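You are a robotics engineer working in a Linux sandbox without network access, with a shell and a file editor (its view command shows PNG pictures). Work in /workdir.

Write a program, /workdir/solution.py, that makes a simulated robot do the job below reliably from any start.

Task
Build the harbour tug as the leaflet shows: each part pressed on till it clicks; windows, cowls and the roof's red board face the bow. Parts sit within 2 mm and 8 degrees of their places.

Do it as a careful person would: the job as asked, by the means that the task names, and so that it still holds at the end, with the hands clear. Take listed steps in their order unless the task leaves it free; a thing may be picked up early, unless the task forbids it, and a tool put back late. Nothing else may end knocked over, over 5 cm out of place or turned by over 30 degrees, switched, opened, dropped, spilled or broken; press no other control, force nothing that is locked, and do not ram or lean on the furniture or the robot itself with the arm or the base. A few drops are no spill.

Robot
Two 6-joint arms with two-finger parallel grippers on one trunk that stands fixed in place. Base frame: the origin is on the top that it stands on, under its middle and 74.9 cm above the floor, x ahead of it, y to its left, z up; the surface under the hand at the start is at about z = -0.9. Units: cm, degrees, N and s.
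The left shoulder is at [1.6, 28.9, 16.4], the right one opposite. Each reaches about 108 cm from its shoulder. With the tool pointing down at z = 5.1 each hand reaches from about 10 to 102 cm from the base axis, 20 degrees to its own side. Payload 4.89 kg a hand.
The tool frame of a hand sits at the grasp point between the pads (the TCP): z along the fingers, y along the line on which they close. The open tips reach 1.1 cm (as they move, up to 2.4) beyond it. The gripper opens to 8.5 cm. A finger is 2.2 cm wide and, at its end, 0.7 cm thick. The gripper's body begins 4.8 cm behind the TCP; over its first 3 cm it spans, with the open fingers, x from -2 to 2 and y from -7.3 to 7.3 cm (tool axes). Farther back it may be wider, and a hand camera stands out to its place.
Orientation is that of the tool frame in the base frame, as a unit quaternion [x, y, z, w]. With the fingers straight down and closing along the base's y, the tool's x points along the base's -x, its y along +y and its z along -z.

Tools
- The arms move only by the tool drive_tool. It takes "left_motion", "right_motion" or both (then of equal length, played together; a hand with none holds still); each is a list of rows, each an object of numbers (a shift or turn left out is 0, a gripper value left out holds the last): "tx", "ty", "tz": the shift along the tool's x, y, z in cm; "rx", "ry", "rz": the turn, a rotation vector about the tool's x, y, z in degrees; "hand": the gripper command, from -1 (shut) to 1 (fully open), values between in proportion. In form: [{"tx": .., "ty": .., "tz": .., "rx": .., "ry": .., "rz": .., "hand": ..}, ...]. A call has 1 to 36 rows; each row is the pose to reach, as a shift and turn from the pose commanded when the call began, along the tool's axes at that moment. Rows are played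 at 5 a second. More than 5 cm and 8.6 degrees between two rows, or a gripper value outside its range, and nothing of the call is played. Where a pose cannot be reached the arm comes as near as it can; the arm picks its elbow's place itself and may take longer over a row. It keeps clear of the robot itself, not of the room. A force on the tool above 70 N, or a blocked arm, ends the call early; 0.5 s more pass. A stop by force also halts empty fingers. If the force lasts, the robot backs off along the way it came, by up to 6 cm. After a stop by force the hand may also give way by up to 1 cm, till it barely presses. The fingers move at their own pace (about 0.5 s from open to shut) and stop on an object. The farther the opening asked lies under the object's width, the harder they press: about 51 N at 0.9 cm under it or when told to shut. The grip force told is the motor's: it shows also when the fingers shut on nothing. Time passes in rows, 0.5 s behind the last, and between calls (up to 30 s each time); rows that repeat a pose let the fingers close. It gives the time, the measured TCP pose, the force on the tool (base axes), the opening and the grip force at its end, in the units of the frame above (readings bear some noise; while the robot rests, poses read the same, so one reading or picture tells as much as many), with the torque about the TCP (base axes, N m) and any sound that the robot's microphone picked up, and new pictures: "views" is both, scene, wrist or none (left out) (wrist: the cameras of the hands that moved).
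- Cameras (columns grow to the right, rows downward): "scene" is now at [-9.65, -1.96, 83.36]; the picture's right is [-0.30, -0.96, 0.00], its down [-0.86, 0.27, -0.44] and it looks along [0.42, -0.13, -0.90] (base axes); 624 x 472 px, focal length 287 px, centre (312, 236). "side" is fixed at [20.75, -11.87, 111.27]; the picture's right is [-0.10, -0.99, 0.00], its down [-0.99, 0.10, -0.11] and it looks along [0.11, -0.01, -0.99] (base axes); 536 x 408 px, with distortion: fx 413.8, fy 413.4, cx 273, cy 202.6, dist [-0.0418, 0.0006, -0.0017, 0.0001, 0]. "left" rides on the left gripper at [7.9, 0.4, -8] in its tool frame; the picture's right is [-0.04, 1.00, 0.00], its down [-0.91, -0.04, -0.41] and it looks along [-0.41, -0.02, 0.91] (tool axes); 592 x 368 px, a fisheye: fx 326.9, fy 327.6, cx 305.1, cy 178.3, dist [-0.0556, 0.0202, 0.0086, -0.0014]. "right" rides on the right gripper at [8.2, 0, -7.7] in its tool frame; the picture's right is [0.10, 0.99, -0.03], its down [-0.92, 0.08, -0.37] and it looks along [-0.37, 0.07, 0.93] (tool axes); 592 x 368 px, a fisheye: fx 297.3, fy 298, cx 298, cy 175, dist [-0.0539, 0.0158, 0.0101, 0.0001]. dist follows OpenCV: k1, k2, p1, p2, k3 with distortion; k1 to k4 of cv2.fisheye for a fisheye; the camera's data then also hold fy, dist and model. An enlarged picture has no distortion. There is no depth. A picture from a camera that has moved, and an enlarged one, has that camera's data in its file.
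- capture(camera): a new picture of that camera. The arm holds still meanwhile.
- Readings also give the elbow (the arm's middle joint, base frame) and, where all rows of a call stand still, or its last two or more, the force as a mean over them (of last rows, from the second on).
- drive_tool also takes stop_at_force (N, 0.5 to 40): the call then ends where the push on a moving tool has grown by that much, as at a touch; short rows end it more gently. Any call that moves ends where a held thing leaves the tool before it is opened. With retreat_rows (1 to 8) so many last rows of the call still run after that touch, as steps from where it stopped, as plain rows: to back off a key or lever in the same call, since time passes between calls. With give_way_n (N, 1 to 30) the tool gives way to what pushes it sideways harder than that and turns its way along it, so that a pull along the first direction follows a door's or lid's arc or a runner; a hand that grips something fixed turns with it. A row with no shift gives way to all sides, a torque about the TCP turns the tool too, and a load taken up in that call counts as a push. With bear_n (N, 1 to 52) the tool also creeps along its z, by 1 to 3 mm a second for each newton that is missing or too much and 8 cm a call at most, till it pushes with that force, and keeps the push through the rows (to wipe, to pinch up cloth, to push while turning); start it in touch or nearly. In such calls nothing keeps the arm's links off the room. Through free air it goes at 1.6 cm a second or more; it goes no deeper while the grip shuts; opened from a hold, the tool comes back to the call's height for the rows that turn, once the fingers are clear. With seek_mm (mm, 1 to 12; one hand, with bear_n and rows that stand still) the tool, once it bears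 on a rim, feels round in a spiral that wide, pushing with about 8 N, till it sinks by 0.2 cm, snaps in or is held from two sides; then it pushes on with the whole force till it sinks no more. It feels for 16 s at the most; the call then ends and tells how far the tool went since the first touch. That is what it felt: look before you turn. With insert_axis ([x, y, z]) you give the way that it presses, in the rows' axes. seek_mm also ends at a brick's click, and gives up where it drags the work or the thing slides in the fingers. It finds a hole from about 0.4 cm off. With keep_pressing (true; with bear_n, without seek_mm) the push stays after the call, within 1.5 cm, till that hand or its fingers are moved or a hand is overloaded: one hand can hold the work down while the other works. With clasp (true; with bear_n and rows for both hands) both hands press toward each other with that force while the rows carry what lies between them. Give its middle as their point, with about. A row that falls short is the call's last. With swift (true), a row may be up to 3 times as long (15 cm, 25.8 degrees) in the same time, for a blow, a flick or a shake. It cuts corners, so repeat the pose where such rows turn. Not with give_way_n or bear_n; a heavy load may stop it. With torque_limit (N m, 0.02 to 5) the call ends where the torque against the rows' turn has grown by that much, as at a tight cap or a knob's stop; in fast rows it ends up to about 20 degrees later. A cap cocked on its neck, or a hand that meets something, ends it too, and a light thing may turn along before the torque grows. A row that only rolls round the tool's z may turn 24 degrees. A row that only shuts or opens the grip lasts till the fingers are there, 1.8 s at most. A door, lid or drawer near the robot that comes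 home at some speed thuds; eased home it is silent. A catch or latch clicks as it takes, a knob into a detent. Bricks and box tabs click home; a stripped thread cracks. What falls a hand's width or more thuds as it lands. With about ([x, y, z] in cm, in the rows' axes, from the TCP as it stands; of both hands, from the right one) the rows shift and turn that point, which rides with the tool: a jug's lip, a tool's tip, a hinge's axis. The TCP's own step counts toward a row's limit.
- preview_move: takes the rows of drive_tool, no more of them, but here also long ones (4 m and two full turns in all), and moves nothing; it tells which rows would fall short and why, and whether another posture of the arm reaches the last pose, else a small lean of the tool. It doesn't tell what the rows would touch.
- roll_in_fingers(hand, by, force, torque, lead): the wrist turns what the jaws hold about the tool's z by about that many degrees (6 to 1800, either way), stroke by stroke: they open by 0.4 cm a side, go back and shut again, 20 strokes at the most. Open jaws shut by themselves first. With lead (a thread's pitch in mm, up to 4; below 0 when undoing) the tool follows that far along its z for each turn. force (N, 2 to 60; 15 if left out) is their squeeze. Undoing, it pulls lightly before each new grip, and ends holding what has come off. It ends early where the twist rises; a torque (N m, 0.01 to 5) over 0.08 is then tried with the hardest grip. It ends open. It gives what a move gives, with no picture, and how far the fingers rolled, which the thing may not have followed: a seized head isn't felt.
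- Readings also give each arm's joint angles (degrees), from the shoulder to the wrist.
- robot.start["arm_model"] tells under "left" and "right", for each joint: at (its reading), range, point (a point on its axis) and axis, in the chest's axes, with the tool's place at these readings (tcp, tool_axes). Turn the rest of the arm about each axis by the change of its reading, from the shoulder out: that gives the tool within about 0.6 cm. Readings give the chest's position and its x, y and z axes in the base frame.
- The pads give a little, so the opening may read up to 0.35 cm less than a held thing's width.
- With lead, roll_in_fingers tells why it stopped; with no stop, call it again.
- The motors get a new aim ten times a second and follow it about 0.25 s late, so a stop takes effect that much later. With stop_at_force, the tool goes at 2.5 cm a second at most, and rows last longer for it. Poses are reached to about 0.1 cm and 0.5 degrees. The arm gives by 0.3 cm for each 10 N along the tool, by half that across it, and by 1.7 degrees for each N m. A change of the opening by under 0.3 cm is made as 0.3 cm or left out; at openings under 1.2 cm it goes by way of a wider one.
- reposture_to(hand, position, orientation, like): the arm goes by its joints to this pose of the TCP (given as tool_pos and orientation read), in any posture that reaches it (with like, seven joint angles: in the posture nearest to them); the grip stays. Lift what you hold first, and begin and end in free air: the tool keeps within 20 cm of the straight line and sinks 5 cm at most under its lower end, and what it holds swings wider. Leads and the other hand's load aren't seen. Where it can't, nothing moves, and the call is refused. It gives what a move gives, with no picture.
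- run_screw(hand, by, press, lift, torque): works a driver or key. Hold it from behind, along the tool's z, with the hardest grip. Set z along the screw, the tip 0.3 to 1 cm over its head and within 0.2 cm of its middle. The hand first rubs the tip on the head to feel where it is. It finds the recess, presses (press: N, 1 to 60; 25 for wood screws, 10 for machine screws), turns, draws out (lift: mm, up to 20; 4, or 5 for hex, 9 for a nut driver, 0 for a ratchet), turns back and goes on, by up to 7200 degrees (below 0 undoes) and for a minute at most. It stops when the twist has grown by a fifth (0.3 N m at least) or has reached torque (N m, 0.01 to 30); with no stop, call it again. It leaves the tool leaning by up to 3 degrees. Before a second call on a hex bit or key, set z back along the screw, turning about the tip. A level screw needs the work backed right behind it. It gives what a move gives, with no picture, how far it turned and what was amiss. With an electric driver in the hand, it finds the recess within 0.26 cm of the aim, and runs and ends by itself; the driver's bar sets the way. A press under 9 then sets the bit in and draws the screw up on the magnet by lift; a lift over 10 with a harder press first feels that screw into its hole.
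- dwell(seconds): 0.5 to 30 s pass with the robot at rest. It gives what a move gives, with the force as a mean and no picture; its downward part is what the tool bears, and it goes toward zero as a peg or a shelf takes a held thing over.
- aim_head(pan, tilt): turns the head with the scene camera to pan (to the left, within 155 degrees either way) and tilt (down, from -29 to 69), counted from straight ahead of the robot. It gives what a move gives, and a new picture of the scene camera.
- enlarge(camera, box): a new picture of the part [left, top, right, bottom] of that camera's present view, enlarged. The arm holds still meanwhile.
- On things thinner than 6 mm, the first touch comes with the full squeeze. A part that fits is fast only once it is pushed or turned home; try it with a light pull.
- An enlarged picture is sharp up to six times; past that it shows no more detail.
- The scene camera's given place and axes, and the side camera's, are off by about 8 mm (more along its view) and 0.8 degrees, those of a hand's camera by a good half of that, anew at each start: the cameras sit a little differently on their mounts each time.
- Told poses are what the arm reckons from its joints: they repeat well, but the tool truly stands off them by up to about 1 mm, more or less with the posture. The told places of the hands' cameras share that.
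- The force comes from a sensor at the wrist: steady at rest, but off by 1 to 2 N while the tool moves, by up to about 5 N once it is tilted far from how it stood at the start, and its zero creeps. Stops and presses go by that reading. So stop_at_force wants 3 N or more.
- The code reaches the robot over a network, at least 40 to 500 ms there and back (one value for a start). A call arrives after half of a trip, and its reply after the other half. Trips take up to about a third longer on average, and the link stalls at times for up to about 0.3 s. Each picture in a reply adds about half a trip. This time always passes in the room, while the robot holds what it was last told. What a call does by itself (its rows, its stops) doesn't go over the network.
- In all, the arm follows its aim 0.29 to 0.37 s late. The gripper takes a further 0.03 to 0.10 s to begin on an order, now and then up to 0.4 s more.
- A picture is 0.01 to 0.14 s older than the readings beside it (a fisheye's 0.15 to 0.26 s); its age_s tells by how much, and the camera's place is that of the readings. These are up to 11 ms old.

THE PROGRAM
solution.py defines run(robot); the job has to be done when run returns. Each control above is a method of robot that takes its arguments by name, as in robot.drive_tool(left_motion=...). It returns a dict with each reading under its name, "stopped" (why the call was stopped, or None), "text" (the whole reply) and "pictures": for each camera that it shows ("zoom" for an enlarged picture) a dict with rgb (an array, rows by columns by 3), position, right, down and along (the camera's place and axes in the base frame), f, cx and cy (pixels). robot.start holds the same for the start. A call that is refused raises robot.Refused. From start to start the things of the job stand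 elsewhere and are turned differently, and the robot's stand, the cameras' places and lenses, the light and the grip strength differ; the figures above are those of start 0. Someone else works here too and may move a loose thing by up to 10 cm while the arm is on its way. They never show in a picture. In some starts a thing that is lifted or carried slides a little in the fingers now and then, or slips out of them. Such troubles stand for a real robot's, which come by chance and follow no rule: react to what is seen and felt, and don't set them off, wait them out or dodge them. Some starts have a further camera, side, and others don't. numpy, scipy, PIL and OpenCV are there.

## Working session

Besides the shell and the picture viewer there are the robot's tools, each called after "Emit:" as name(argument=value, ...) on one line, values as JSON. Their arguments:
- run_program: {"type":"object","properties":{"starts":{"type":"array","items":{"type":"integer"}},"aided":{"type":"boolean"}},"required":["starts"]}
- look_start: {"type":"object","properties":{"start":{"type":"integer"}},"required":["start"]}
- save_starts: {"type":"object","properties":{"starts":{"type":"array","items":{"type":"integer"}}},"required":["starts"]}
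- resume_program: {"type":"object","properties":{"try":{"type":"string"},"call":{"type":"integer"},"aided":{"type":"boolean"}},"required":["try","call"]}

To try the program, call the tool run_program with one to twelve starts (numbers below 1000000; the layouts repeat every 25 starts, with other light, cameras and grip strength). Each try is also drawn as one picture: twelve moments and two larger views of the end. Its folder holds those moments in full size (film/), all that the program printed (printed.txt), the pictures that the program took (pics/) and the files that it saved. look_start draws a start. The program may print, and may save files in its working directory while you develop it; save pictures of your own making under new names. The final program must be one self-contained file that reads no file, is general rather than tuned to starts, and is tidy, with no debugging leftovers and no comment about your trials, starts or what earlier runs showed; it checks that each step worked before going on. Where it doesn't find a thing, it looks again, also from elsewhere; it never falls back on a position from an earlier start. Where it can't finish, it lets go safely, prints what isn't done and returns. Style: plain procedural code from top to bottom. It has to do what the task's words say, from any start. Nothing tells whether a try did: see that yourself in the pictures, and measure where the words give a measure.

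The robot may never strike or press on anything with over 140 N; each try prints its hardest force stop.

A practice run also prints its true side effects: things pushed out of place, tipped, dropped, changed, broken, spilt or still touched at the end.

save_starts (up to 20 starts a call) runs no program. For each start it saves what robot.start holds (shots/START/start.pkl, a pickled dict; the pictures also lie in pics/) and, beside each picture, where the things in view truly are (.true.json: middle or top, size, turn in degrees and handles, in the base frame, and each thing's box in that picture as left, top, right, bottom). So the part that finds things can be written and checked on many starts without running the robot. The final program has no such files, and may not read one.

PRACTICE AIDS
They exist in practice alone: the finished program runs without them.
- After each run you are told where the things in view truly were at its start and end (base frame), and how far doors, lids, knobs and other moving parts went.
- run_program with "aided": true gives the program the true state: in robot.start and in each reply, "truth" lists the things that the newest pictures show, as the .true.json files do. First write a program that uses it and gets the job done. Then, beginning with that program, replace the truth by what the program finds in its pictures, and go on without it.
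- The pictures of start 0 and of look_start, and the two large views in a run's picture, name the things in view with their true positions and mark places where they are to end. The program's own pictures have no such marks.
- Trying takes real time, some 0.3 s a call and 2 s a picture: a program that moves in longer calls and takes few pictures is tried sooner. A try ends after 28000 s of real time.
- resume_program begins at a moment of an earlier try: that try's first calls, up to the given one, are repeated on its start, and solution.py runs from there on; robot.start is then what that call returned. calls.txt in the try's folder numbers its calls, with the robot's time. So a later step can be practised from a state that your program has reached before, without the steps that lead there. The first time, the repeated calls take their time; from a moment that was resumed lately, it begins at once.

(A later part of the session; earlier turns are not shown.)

```bash
cd /workdir && ls && wc -l src/* && cat src/a_geom.py src/b_shapes.py src/c_kit.py
```

```text
ba.py
ba2.py
base.py
d7.pkl
dev0.py
dump.py
ed.py
ex.py
ex2.py
ex3.py
ex4.py
ex5.py
exbase.py
fitkit.py
kin.py
kit0.py
kitfit.pkl
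lib.py
mock.py
ov.py
p0.txt
pics
runs
shots
showlog.py
solution.py
src
start0
t1.py
t10.py
t11.py
t12.py
t13.py
t14.py
t15.py
t16.py
t17.py
t18.py
t19.py
t2.py
t20.py
t21.py
t3.py
t4.py
t5.py
t6.py
t7.py
t8.py
t9.py
tints0.pkl
tints1.pkl
util.py
   84 src/a_geom.py
   41 src/b_shapes.py
   87 src/c_kit.py
   55 src/d_model.py
  104 src/e_edges.py
  154 src/f_arm.py
   66 src/g_room.py
  154 src/h_move.py
  208 src/i_look.py
  144 src/j_colour.py
  215 src/k_find.py
   48 src/l_stock.py
  178 src/m_grasp.py
 1538 total
"""Builds the harbour tug from its loose parts, step by step as the leaflet shows.

Lengths are in cm, angles in degrees, forces in N. A pose is a 4 x 4 matrix.
"""
from functools import lru_cache
from itertools import product
from types import SimpleNamespace as Record

import cv2
import numpy as np
from numpy.linalg import inv, norm
from scipy.optimize import least_squares, linear_sum_assignment
from scipy.spatial import ConvexHull
from scipy.spatial.distance import cdist
from scipy.spatial.transform import Rotation

X, Y, Z = np.eye(3)
RANDOM = np.random.default_rng(0)

# All that is known about the robot and the things around it.
world = Record()


# ---------------------------------------------------------------- poses

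def unit(v):
    v = np.asarray(v, float)
    return v / (norm(v, axis=-1, keepdims=True) + 1e-12)


def pose(axes, origin):
    """A pose, or a stack of them, from rotation matrices and origins."""
    axes, origin = np.asarray(axes, float), np.asarray(origin, float)
    out = np.zeros(np.broadcast_shapes(axes.shape[:-2], origin.shape[:-1]) + (4, 4))
    out[..., :3, :3], out[..., :3, 3], out[..., 3, 3] = axes, origin, 1
    return out


def shift(v):
    return pose(np.eye(3), v)


def turn(axis, degrees):
    vector = np.radians(degrees)[..., None] * np.asarray(axis, float)
    axes = Rotation.from_rotvec(vector.reshape(-1, 3)).as_matrix()
    return pose(axes.reshape(vector.shape[:-1] + (3, 3)), np.zeros(3))


def nudge(step, about):
    """The motion that turns by step[3:] (radians) about a point and shifts by step[:3]."""
    axes = Rotation.from_rotvec(step[..., 3:]).as_matrix()
    return pose(axes, about + step[..., :3] - axes @ about)


def carry(T, points):
    """Points (n x 3) as moved by a pose, or by each of a stack of poses."""
    return points @ T[..., :3, :3].swapaxes(-1, -2) + T[..., None, :3, 3]


def spot(T, point):
    return T[..., :3, :3] @ np.asarray(point, float) + T[..., :3, 3]


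def rotation_vector(T):
    return Rotation.from_matrix(T[..., :3, :3]).as_rotvec(degrees=True)


def angle(a, b):
    return np.degrees(np.arccos(np.clip((unit(a) * unit(b)).sum(-1), -1, 1)))


def apart(a, b):
    """The distance between points as seen from above."""
    return norm((a - b)[..., :2], axis=-1)


def swing(a, b):
    """The shortest turn that takes direction a to direction b."""
    axis = np.cross(a, b)
    if norm(axis) < 1e-6:
        axis = np.cross(a, X if abs(a[0]) < .9 else Y)
    return turn(unit(axis), angle(a, b))


# ---------------------------------------------------------------- the kit
# A shape is a list of convex solids, each a colour and its corners. A part's frame lies in
# the middle of its socket's mouth, with x to the bow and z up.

CORNERS = np.array(list(product((-1., 1.), repeat=3)))
DIRECTIONS = unit([np.tan(np.radians(a)) for a in product(range(-45, 46, 15), repeat=3) if 45 in np.abs(a)])


def block(colour, hx, hy, low, high, x=0, y=0):
    return [(colour, CORNERS * (hx, hy, (high - low) / 2) + (x, y, (high + low) / 2))]


def turned(colour, profile, axis='z', at=(0, 0, 0), sides=20):
    """A solid of revolution from pairs of radius and height."""
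    a = np.arange(sides) * 2 * np.pi / sides
    points = np.vstack([np.c_[r * np.cos(a), r * np.sin(a), 0 * a + h] for r, h in profile])
    return [(colour, points[:, {'x': [2, 1, 0], 'y': [1, 2, 0], 'z': [0, 1, 2]}[axis]] + at)]


def mirrored(colour, points):
    """A solid from the corners of one quarter of it."""
    return [(colour, np.vstack([np.multiply(points, (a, b, 1)) for a in (1, -1) for b in (1, -1)]))]


def pair(solids, mirror=(1, -1, 1)):
    return solids + [(colour, points * mirror) for colour, points in solids]


def cheeks(colour, outline, inner, outer):
    return pair([(colour, np.array([(s * x, y, z) for x, z in outline for s in (1, -1) for y in (inner, outer)]))])


def round_peg(r, x, y, z):
    return turned('peg', [(r, 0), (r, PEG - CHAMFER), (r - CHAMFER, PEG)], at=(x, y, z))


def square_peg(hx, hy, x, y, z):
    (_, points), = mirrored('peg', [(hx, hy, 0), (hx, hy, PEG - CHAMFER), (hx - CHAMFER, hy - CHAMFER, PEG)])
    return [('peg', points + (x, y, z))]


def round_socket(r):
    return turned('hole', [(r, -.012), (r, .05)])


def square_socket(hx, hy):
    return block('hole', hx, hy, -.012, .05)


def side_light(colour):
    return turned(colour, [(.66, 0), (.66, 1.83)]) + turned('brass', [(.69, 1.83), (.69, 1.98), (.19, 2.33)])


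PEG, CHAMFER = .59, .125
DECK_HEIGHT, BOARD_HEIGHT = 4.1, .9
HULL_PEGS = (pair(round_peg(.34, -16.33, 1.86, 0)) + round_peg(.34, 15.81, 0, 0)
             + square_peg(.98, 1.96, -12.41, 0, 0) + square_peg(.88, 1.76, -8, 0, 0)
             + pair(square_peg(.88, .35, -2.33, 4.41, 0)) + square_peg(6.37, 2.06, 2.08, 0, 0)
             + square_peg(.54, 1.28, 12.27, 0, 0))
PLINTH = block('brown', 20.3, 7.62, -DECK_HEIGHT, -2.93, .09) + block('water', 19.76, 7.05, -2.93, -2.58, .09)
RAIL = np.array([(-18.28, 0), (-18, 1.67), (-17, 3.32), (-16, 4.18), (-15, 4.69), (-13.5, 5.11), (-12, 5.34),
                 (-8, 5.57), (0, 5.67), (4, 5.57), (7, 5.34), (10, 4.83), (12, 4.28), (14, 3.5), (16, 2.44),
                 (17.5, 1.31), (18.25, .55), (18.38, 0)])
RAIL_HEIGHT, RAIL_WIDTH = .61, .34

# Per kind of part: its solids, the marks that are painted on them, and in how many ways it fits its
# peg (0 for a round part).
KIT = {
    'bollard': (turned('black', [(.66, 0), (.66, 1.77)]) + turned('black', [(.78, 1.77), (.78, 2.1), (.48, 2.25)]),
                round_socket(.38), 0),
    'life raft': (block('slate', 1.26, .73, 0, .86) + turned('white', [(.71, -1.36), (.71, 1.36)], 'x', (0, 0, 1.55)),
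                  pair(turned('red', [(.73, .61), (.73, .77)], 'x', (0, 0, 1.55)), (-1, 1, 1))
                  + square_socket(.93, .42), 2),
    'windlass': (block('red', .98, 1.7, 0, .92) + cheeks('red', [(.92, .92), (.66, 2.2), (.35, 2.42)], 1.32, 1.7)
                 + turned('black', [(.54, -1.32), (.54, 1.32)], 'y', (0, 0, 1.71)),
                 square_socket(.59, 1.32), 2),
    'hatch': (block('slate', 1.55, 2.53, 0, 1.27) + square_peg(.39, 1.27, 0, 0, 1.27),
              pair(block('black', .11, 2.37, 1, 1.31, 1.27), (-1, 1, 1)) + square_socket(1.04, 2.02), 2),
    'winch': (block('green', 1.36, 2.24, 0, .95) + cheeks('green', [(1.28, .95), (1, 2.73), (.63, 3.02)], 1.86, 2.24)
              + turned('rope', [(.8, -1.86), (.8, 1.86)], 'y', (0, 0, 1.98)),
              square_socket(.94, 1.82), 2),
    'lifeboat': (block('brown', .65, 1.66, 0, .84)
                 + mirrored('orange', [(0, 2.95, 2.07), (.74, 2.05, 2.07), (1.07, .77, 2.07), (0, .7, 2.24),
                                       (0, 2, 2.2), (0, 2.81, 1.35), (.65, 1.96, 1.23), (.95, .65, 1.2), (0, 1.7, .8)]),
                 square_socket(.44, 1.33), 2),
    'deckhouse': (block('white', 7.34, 2.73, 0, 2.69) + pair(block('white', 1.26, 1.1, 2.34, 2.69, 4.31, 3.79))
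                  + square_peg(1.57, 1.57, 4.51, 0, 2.69) + round_peg(.88, -1.18, 0, 2.69)
                  + pair(square_peg(.35, .35, -5.69, 1.76, 2.69)) + pair(round_peg(.34, 4.31, 4.02, 2.69)),
                  pair(block('brown', .5, .02, .02, 2.17, .34, 2.73)) + square_socket(6.43, 2.12), 1),
    'cowl': (block('white', .62, .62, 0, 1.35) + turned('white', [(.47, 1.35), (.47, 2.7)])
             + turned('white', [(.25, -.6), (.56, -.31), (.63, .2), (.72, .58)], 'x', (0, 0, 3.04)),
             turned('red', [(.63, .55), (.63, .63)], 'x', (0, 0, 3.04)) + square_socket(.41, .41), 1),
    'red light': (side_light('red'), round_socket(.39), 0),
    'green light': (side_light('lime'), round_socket(.39), 0),
    'wheelhouse': (block('teak', 2.14, 2.14, 0, 2.69) + square_peg(1.57, 1.57, 0, 0, 2.69),
                   pair(block('glass', .5, .02, 1.21, 2.27, 1.37, 2.14) + block('glass', .5, .02, 1.21, 2.27, 0, 2.14)
                        + block('glass', .02, .5, 1.21, 2.27, 2.14, 1.24))
                   + block('glass', .02, .5, 1.21, 2.27, 2.14) + square_socket(1.63, 1.63), 1),
    'smokestack': (turned('yellow', [(1.46, 0), (1.46, 3.91)]) + round_peg(.78, 0, 0, 3.91),
                   turned('red', [(1.48, 2.55), (1.48, 3.32)]) + round_socket(.95), 0),
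    'roof': (block('white', 2.54, 2.54, 0, 1.06) + square_peg(.34, .34, -1.47, 0, 1.06) + round_peg(.34, 1.47, 0, 1.06),
             block('red', .24, 2.25, .03, 1.08, 2.32) + square_socket(1.63, 1.63), 1),
    'crown': (turned('black', [(1.57, 0), (1.57, 1.24)]), turned('black', [(1.09, 1), (1.09, 1.27)]) + round_socket(.85), 0),
    'beacon': (turned('slate', [(.7, 0), (.7, 1.27)]) + turned('amber', [(.61, 1.27), (.6, 1.87), (.38, 2.25)]),
               round_socket(.41), 0),
    'mast': (block('yellow', .62, .62, 0, 1.53) + turned('yellow', [(.35, 1.53), (.18, 7.61)], sides=12)
             + turned('brass', [(.24, 7.61), (.24, 8.05), (.17, 8.13)], sides=12)
             + turned('yellow', [(.12, -1.76), (.12, 1.76)], 'y', (0, 0, 5.66), 12),
             square_socket(.41, .41), 2),
}

# The leaflet's steps: each part, what it stands on, and its place there.
LEAFLET = [
    [('bollard', 'hull', (-16.33, 1.86, 0)), ('bollard', 'hull', (-16.33, -1.86, 0)), ('bollard', 'hull', (15.81, 0, 0))],
    [('life raft', 'hull', (-2.33, 4.41, 0)), ('life raft', 'hull', (-2.33, -4.41, 0))],
    [('windlass', 'hull', (12.27, 0, 0)), ('hatch', 'hull', (-12.41, 0, 0))],
    [('winch', 'hull', (-8, 0, 0)), ('lifeboat', 'hatch', (0, 0, 1.27))],
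    [('deckhouse', 'hull', (2.08, 0, 0))],
    [('cowl', 'deckhouse', (-5.69, 1.76, 2.69)), ('cowl', 'deckhouse', (-5.69, -1.76, 2.69))],
    [('red light', 'deckhouse', (4.31, 4.02, 2.69)), ('green light', 'deckhouse', (4.31, -4.02, 2.69))],
    [('wheelhouse', 'deckhouse', (4.51, 0, 2.69)), ('smokestack', 'deckhouse', (-1.18, 0, 2.69))],
    [('roof', 'wheelhouse', (0, 0, 2.69)), ('crown', 'smokestack', (0, 0, 3.91))],
    [('mast', 'roof', (-1.47, 0, 1.06)), ('beacon', 'roof', (1.47, 0, 1.06))],
]


# ---------------------------------------------------------------- models
```

```bash
cd /workdir && cat src/d_model.py src/e_edges.py src/f_arm.py
```

```text
def faces_and_edges(points):
    """A convex solid's triangles with their planes, and its edges with the two triangles that meet there."""
    hull = ConvexHull(points)
    edges = [(*np.delete(corners, k), i, j)
             for i, corners in enumerate(hull.simplices) for k, j in enumerate(hull.neighbors[i])
             if i < j and hull.equations[i, :3] @ hull.equations[j, :3] < .9999]
    return hull.simplices, hull.equations, np.array(edges)


def cast(model, start, ends):
    """For each line from start to an end, the share of its length at which it enters each solid."""
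    height = model.planes[:, :3] @ start + model.planes[:, 3]
    rate = (ends - start) @ model.planes[:, :3].T + 1e-12
    t = -height / rate
    enter = np.maximum.reduceat(np.where(rate < 0, t, -np.inf), model.first_plane, axis=1)
    leave = np.minimum.reduceat(np.where(rate > 0, t, np.inf), model.first_plane, axis=1)
    return np.where((enter < leave) & (leave > 0), enter, np.inf)


def build_model(solids, scale=1., spacing=.12):
    """Samples a shape's edges and surface, for matching it to pictures."""
    planes, edge, skin, bounds = [], [], [], []
    patch = sum(ConvexHull(points * scale).area for _, points in solids) / 2000
    for number, (_, points) in enumerate(solids):
        points = points * scale
        triangles, faces, edges = faces_and_edges(points)
        planes.append(np.unique(faces.round(4), axis=0))
        bounds.append((points.min(0), points.max(0)))
        for a, b, i, j in edges:
            along = points[b] - points[a]
            count = int(norm(along) / spacing + RANDOM.random())
            edge += [(*points[a] + along * (k + .5) / count, *unit(along), *faces[i, :3], *faces[j, :3], number)
                     for k in range(count)]
        a, b, c = points[triangles].swapaxes(0, 1)
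        area = norm(np.cross(b - a, c - a), axis=1).cumsum() / 2
        marks = np.arange(.5, area[-1] / patch)
        k = np.searchsorted(area, marks * patch)
        u, v = np.sqrt(marks * .7549 % 1)[:, None], (marks * .5698 % 1)[:, None]
        skin.append(np.c_[a[k] * (1 - u) + u * (b[k] * (1 - v) + c[k] * v), faces[k, :3], 0 * k + number])
    edge, skin = np.array(edge), RANDOM.permutation(np.vstack(skin))
    corners = np.vstack([points for _, points in solids]) * scale
    model = Record(planes=np.vstack(planes), first_plane=np.cumsum([0] + [len(p) for p in planes[:-1]]),
                   solids=[(colour, points * scale) for colour, points in solids], bounds=np.array(bounds),
                   corners=corners[ConvexHull(corners).vertices], middle=(corners.min(0) + corners.max(0)) / 2,
                   edge=edge[:, :3], tangent=edge[:, 3:6], flanks=edge[:, 6:12].reshape(-1, 2, 3),
                   edge_solid=edge[:, 12].astype(int))
    model.radius = norm(corners - model.middle, axis=1).max()
    model.crease = angle(model.flanks[:, 0], model.flanks[:, 1]) > 35
    outside = (skin[:, :3] + .005 * skin[:, 3:6]) @ model.planes[:, :3].T + model.planes[:, 3]
    skin = skin[np.maximum.reduceat(outside, model.first_plane, axis=1).min(1) > 0]
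    model.skin, model.normal, model.skin_solid = skin[:, :3], skin[:, 3:6], skin[:, 6].astype(int)
    model.area = len(skin) * patch
    return model


# ---------------------------------------------------------------- fitting models to edges

HALF = 12


def to_pixels(view, points):
    """Pixel places of points that are given in the camera's frame."""
    return points[..., :2] / np.maximum(points[..., 2:], .1) * view.f + view.centre


def pixels(view, points):
    return to_pixels(view, (points - view.pose[:3, 3]) @ view.pose[:3, :3])


def sample(image, at):
    at = at.astype(np.float32)
    return cv2.remap(image, at[..., 0], at[..., 1], cv2.INTER_LINEAR, borderMode=cv2.BORDER_REPLICATE)


def blurred(view, sigma):
    sigma = 2 ** (round(2 * np.log2(max(sigma, 1))) / 2)
    if sigma not in view.blurs:
        view.blurs[sigma] = cv2.GaussianBlur(np.sqrt(view.rgb.astype(np.float32) + 10), (0, 0), sigma)
    return view.blurs[sigma], sigma


def trace(model, T, view, reach, others=(), most=350):
    """Edge strength in a picture along short lines across the model's visible edges.

    Each line has 2 * HALF + 1 samples and spans the reach to either side. slope tells by how many
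    samples each edge moves for a nudge of the model about its middle.
    """
    local = inv(view.pose) @ T
    eye = inv(local)[:3, 3]
    facing = np.einsum('nkj,nj->nk', model.flanks, unit(eye - model.edge)) > 0
    k = np.flatnonzero(np.where(model.crease, facing.any(1), facing[:, 0] != facing[:, 1]))
    at = to_pixels(view, carry(local, model.edge[k]))
    k = k[((at > 4) & (at < np.array(view.rgb.shape[1::-1]) - 5)).all(1)]
    k = k[np.linspace(0, len(k) - 1, min(len(k), 2 * most)).astype(int)]
    proud = model.edge[k] + .012 * unit(model.flanks[k].sum(1)) + .05 * unit(eye - model.edge[k])
    seen = cast(model, eye, proud).min(1) > 1
    for other, U in others:
        into = inv(U) @ T
        seen &= cast(other, spot(into, eye), carry(into, proud)).min(1) > 1
    k = k[seen]
    if len(k) == 0:
        return None
    points = carry(local, model.edge[k])
    at = to_pixels(view, points)
    along = unit(to_pixels(view, points + .01 * model.tangent[k] @ local[:3, :3].T) - at)
    across = along[:, ::-1] * (1, -1)
    pitch = max(reach * view.f / points[:, 2].mean() / HALF, .5)
    image, sigma = blurred(view, pitch)
    line = at[:, None] + across[:, None] * pitch * np.arange(-HALF, HALF + 1)[:, None]
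    a, b, c, d = (sample(image, line + sigma * (i * across + 1.5 * j * along)[:, None])
                  for i in (1, -1) for j in (1, -1))
    contrast = np.maximum(norm(a + b - c - d, axis=2) - norm(a - b + c - d, axis=2), 0) / 2
    normal = np.c_[across, -(across * points[:, :2]).sum(1) / points[:, 2]] @ view.pose[:3, :3].T
    normal *= view.f / points[:, 2:] / pitch
    lever = (model.edge[k] - model.middle) @ T[:3, :3].T
    return Record(index=k, at=at, across=across, pitch=pitch, strength=contrast / (contrast + 1.),
                  slope=np.c_[normal, np.cross(lever, normal)])


def nearest_edges(strength, expected, width):
    """Per line, the place of the edge that best matches the expected place, and how well it does."""
    left, mid, right = strength[:, :-2], strength[:, 1:-1], strength[:, 2:]
    place = np.arange(1 - HALF, HALF) + np.clip((right - left) / (4 * mid - 2 * left - 2 * right + 1e-6), -.5, .5)
    merit = mid * ((mid >= left) & (mid > right)) * np.exp(-.5 * ((place - expected[:, None]) / width) ** 2)
    best = np.arange(len(merit)), merit.argmax(1)
    return place[best], merit[best]


def fit_edges(model, T, views, slack, reaches, others=()):
    """Moves a model onto its edges in the views; slack is how far each of the six axes is expected to be off.

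    Returns the pose and the share of the visible edges that the pictures bear out.
    """
    stiffness, total, support = np.diag(1 / np.square(slack)), np.zeros(6), 0.
    for reach in reaches:
        traces = [t for t in (trace(model, T, view, reach, others) for view in views) if t]
        if not traces:
            return T, 0.
        slope, strength = np.vstack([t.slope for t in traces]), np.vstack([t.strength for t in traces])
        table = np.pad(strength, ((0, 0), (1, 1))).ravel()
        rows = np.arange(len(slope)) * (2 * HALF + 3)
        step, spread = np.zeros(6), inv(slope.T @ slope / len(slope) / (.3 * HALF) ** 2 + stiffness)
        for _ in range(6):
            steps = RANDOM.multivariate_normal(step, spread, 500, method='eigh', check_valid='ignore')
            steps[:2] = step, np.zeros(6)
            merit = table[np.clip(steps @ slope.T + HALF + 1.5, 0, 2 * HALF + 2).astype(np.int32) + rows].mean(1)
            merit -= .002 * np.square((steps + total) / slack).sum(1)
            elite = steps[np.argsort(-merit)[:25]]
            step = elite[0]
            spread = (elite - step).T @ (elite - step) / 40
        for width in (2, 1.5, 1.5):
            place, merit = nearest_edges(strength, slope @ step, width)
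            weighted = slope.T * merit * 40 / len(slope)
            step = np.linalg.solve(weighted @ slope + stiffness, weighted @ place - stiffness @ total)
        T, total = nudge(step, spot(T, model.middle)) @ T, total + step
        support = np.minimum(merit / .25, 1).mean()
    return T, support


# ---------------------------------------------------------------- the arms and what is in their way
# A box is a pose whose three axes are stretched to its half sizes.

SIDE = {'left': 1, 'right': -1}
OTHER = {'left': 'right', 'right': 'left'}
DOWN = pose(np.diag([-1., 1, -1]), np.zeros(3))
BASE_X, BASE_Y, SHOULDER_Z = 6., 42., 16.4
UPPER_ARM, FOREARM, WRIST_ASIDE, WRIST_AHEAD, HAND = 42.5, 39.2, 13.4, 10., 24.2
JOINT_RANGE = np.array([(-120, 120), (-85, 105), (14, 160), (-60, 265), (12, 166), (-171, 171)])
FULL_OPENING, PAD_HALF, PAD_LENGTH = 8.53, 1.1, 3.75


def chain(link, start, end, count, radius):
    return [(link, *point, radius) for point in np.linspace(start, end, count)]


# Balls that cover the left arm: link, middle in the link's frame, radius.
BALLS = np.array(chain(0, (0, 0, -13), (0, 0, -13), 1, 8.2) + chain(0, (0, 0, -8), (0, 0, 2), 3, 6.4)
                 + chain(0, (0, -6, 0), (0, -15.5, 0), 3, 6.6) + chain(1, (0, -13.8, 6), (0, -13.8, 37), 7, 5.3)
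                 + chain(2, (0, -15.5, 0), (0, -.7, 0), 4, 6.6) + chain(2, (0, -.7, 6), (0, -.7, 34), 7, 4.4)
                 + chain(3, (0, 1.5, 0), (0, -9, 0), 4, 4.5) + chain(3, (-2.5, -13.4, 0), (6, -13.4, 0), 3, 4.5)
                 + chain(4, (0, 0, -26.5), (0, 0, -13), 5, 4.3))
BASE_BALLS, LOWER_BALLS, WRIST_BALLS = slice(0, 4), slice(0, 18), slice(29, None)


def link_frames(hand, q):
    """Frames of turret, upper arm, forearm, wrist and tool for joint angles (... x 6)."""
    m, q = SIDE[hand], np.moveaxis(np.asarray(q, float), -1, 0)
    turret = shift((BASE_X, m * BASE_Y, SHOULDER_Z)) @ turn(Z, -m * q[0])
    upper = turret @ turn(Y, q[1])
    fore = upper @ shift(UPPER_ARM * Z) @ turn(Y, q[2])
    wrist = fore @ shift(FOREARM * Z) @ turn(Y, -q[3])
    tool = (wrist @ shift((WRIST_AHEAD, -m * WRIST_ASIDE, 0)) @ turn(X, m * (q[4] - 90)) @ turn(Z, m * q[5])
            @ DOWN @ shift(HAND * Z))
    return np.stack([turret, upper, fore, wrist, tool], -3)


def tool_at(hand, q):
    return link_frames(hand, q)[..., 4, :, :]


def joints_for(hand, T):
    """Joint angles, elbow up, for tool poses; NaN where a pose is out of reach."""
    m = SIDE[hand]
    x, y, z = np.moveaxis(spot(T, -HAND * Z) - (BASE_X, m * BASE_Y, SHOULDER_Z), -1, 0)
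    out = np.sqrt(np.maximum(x * x + y * y - WRIST_ASIDE ** 2, 0))
    heading = np.degrees(np.arctan2(y, x) + np.arctan2(m * WRIST_ASIDE, out))
    R = turn(Z, -heading) @ T @ DOWN
    pitch, roll = np.arctan2(R[..., 0, 2], R[..., 2, 2]), np.arctan2(R[..., 1, 0], R[..., 1, 1])
    lean = -np.arcsin(np.clip(R[..., 1, 2], -1, 1))
    u, v = out - WRIST_AHEAD * np.cos(pitch), z + WRIST_AHEAD * np.sin(pitch)
    elbow = np.arccos(np.clip((u * u + v * v - UPPER_ARM ** 2 - FOREARM ** 2) / (2 * UPPER_ARM * FOREARM), -1, 1))
    shoulder = np.arctan2(u, v) - np.arctan2(FOREARM * np.sin(elbow), UPPER_ARM + FOREARM * np.cos(elbow))
    q = np.stack([-m * heading, *np.degrees([shoulder, elbow, shoulder + elbow - pitch, np.pi / 2 + m * lean, m * roll])], -1)
    fine = ((q >= JOINT_RANGE[:, 0]) & (q <= JOINT_RANGE[:, 1])).all(-1) & (out > 12)
    return np.where(fine[..., None], q, np.nan)


def ball_middles(hand, frames):
    links = frames[..., BALLS[:, 0].astype(int), :3, :]
    return np.einsum('...bij,bj->...bi', links, np.c_[BALLS[:, 1:4] * (1, SIDE[hand], 1), np.ones(len(BALLS))])


def box(low, high):
    low, high = np.asarray(low, float), np.asarray(high, float)
    return pose(np.eye(3) * np.abs(high - low)[..., None] / 2, (low + high) / 2)


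def bar(start, end, side, half_side, half_other):
    """A box between two points."""
    along = np.subtract(end, start) / 2
    return pose(np.c_[along, side * half_side, unit(np.cross(along, side)) * half_other], start + along)


def grown(boxes, margin):
    out = boxes.copy()
    out[..., :3, :3] *= 1 + margin / norm(boxes[..., :3, :3], axis=-2, keepdims=True)
    return out


def tip_reach(opening):
    """How far the finger tips lie beyond the grasp point."""
    return np.sqrt(5.75 ** 2 - (opening / 2 - .57) ** 2) - 3.3


def finger_boxes(narrow, wide):
    """The room that the fingers take up between two openings."""
    a, b, near, far = narrow / 2, wide / 2, tip_reach(wide), tip_reach(narrow)
    finger = np.array([box((-PAD_HALF, a, near - PAD_LENGTH), (PAD_HALF, b + .78, far)),
                       box((-.8, a + .7, near - PAD_LENGTH), (.8, b + 1.35, far - .6)),
                       bar((0, b + .9, near - 1.25), (0, b + 2.7, near - 4.6), X, 1.1, .55),
                       box((-1.5, a + .05, near - 6), (1.5, b + 2.9, far - 3.6)),
                       bar((0, b + 2.2, near - 5), (0, 6.2, -8), X, 2, 1.1)])
    return np.concatenate([finger, turn(Z, 180) @ finger])


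PALM = np.array([box((-2.2, -4, -10), (2.2, 4, -4.6)), box((-2.2, -7.5, -9.7), (2.2, 7.5, -6.5)),
                 box((-6, -3.2, -12.5), (3.9, 3.2, -7.4)), box((3.5, -2.1, -12.5), (10.4, 2.3, -7))])


def hand_boxes(narrow, wide):
    return np.concatenate([finger_boxes(narrow, wide), PALM])


def point_gaps(points, boxes):
    """Distances from points (... x 3) to each of the boxes."""
    half = norm(boxes[:, :3, :3], axis=1)
    axes = boxes[:, :3, :3] / half[:, None]
    local = points @ axes.transpose(1, 0, 2).reshape(3, -1) - np.einsum('bi,bij->bj', boxes[:, :3, 3], axes).ravel()
    return norm(np.maximum(np.abs(local.reshape(points.shape[:-1] + half.shape)) - half, 0), axis=-1)


def near_boxes(points, radius, boxes):
    low, high = points.min(0) - radius, points.max(0) + radius
    span = np.abs(boxes[:, :3, :3]).sum(2)
    return boxes[((boxes[:, :3, 3] + span > low) & (boxes[:, :3, 3] - span < high)).all(1)]


def box_gaps(T, boxes, fixed, far):
    """For each of the poses T, the gap (up to far) between boxes that ride on it and fixed boxes."""
    gaps = np.full(len(T), float(far))
    for own in boxes:
        live = np.flatnonzero(gaps > -1)
        if not len(live):
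            break
        moved, radius = T[live] @ own, norm(own[:3, :3]) + far
        near = near_boxes(moved[:, :3, 3], radius, fixed)
        i, j = np.nonzero(point_gaps(moved[:, :3, 3], near) < radius)
        a, b = moved[i, :3, :3].swapaxes(1, 2), near[j, :3, :3].swapaxes(1, 2)
        axes = unit(np.concatenate([a, b, np.cross(a[:, :, None], b[:, None]).reshape(-1, 9, 3)], 1))
        spans = np.abs(axes @ np.concatenate([a, b, (moved[i] - near[j])[:, None, :3, 3]], 1).swapaxes(1, 2))
        apart = np.where(norm(axes, axis=2) > .5, spans[..., 6] - spans[..., :6].sum(2), -np.inf)
        np.minimum.at(gaps, live[i], apart.max(1))
    return gaps


def arm_gaps(hand, frames, load, fixed, other_balls, far):
    """Gaps of the arm to fixed boxes, to itself and to the other arm; load is the boxes that ride on the tool."""
    middles, radii = ball_middles(hand, frames), BALLS[:, 4]
    gaps = np.full(len(frames), float(far))
    for b in range(7, len(BALLS)):
        near = near_boxes(middles[:, b], radii[b] + far + 1, fixed)
        gaps = np.minimum(gaps, point_gaps(middles[:, b], near).min(1, initial=99) - radii[b] - 1)
        gaps = np.minimum(gaps, (cdist(middles[:, b], other_balls) - radii).min(1) - radii[b] - 3)
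    apart = norm(middles[:, WRIST_BALLS, None] - middles[:, None, LOWER_BALLS], axis=3) - radii[LOWER_BALLS]
    gaps = np.minimum(gaps, (apart.min(2) - radii[WRIST_BALLS]).min(1) - 2.3)
    balls = np.concatenate([middles[:, :25], np.broadcast_to(other_balls, middles.shape)], 1)
    local = (balls - frames[:, 4, None, :3, 3]) @ frames[:, 4, :3, :3]
    reach = np.r_[radii[:25], radii] + 1.7
    i, j = np.nonzero(norm(local + 4 * Z, axis=2) < reach + 16 + far)
    np.minimum.at(gaps, i, point_gaps(local[i, j], load).min(1) - reach[j])
    return gaps
```

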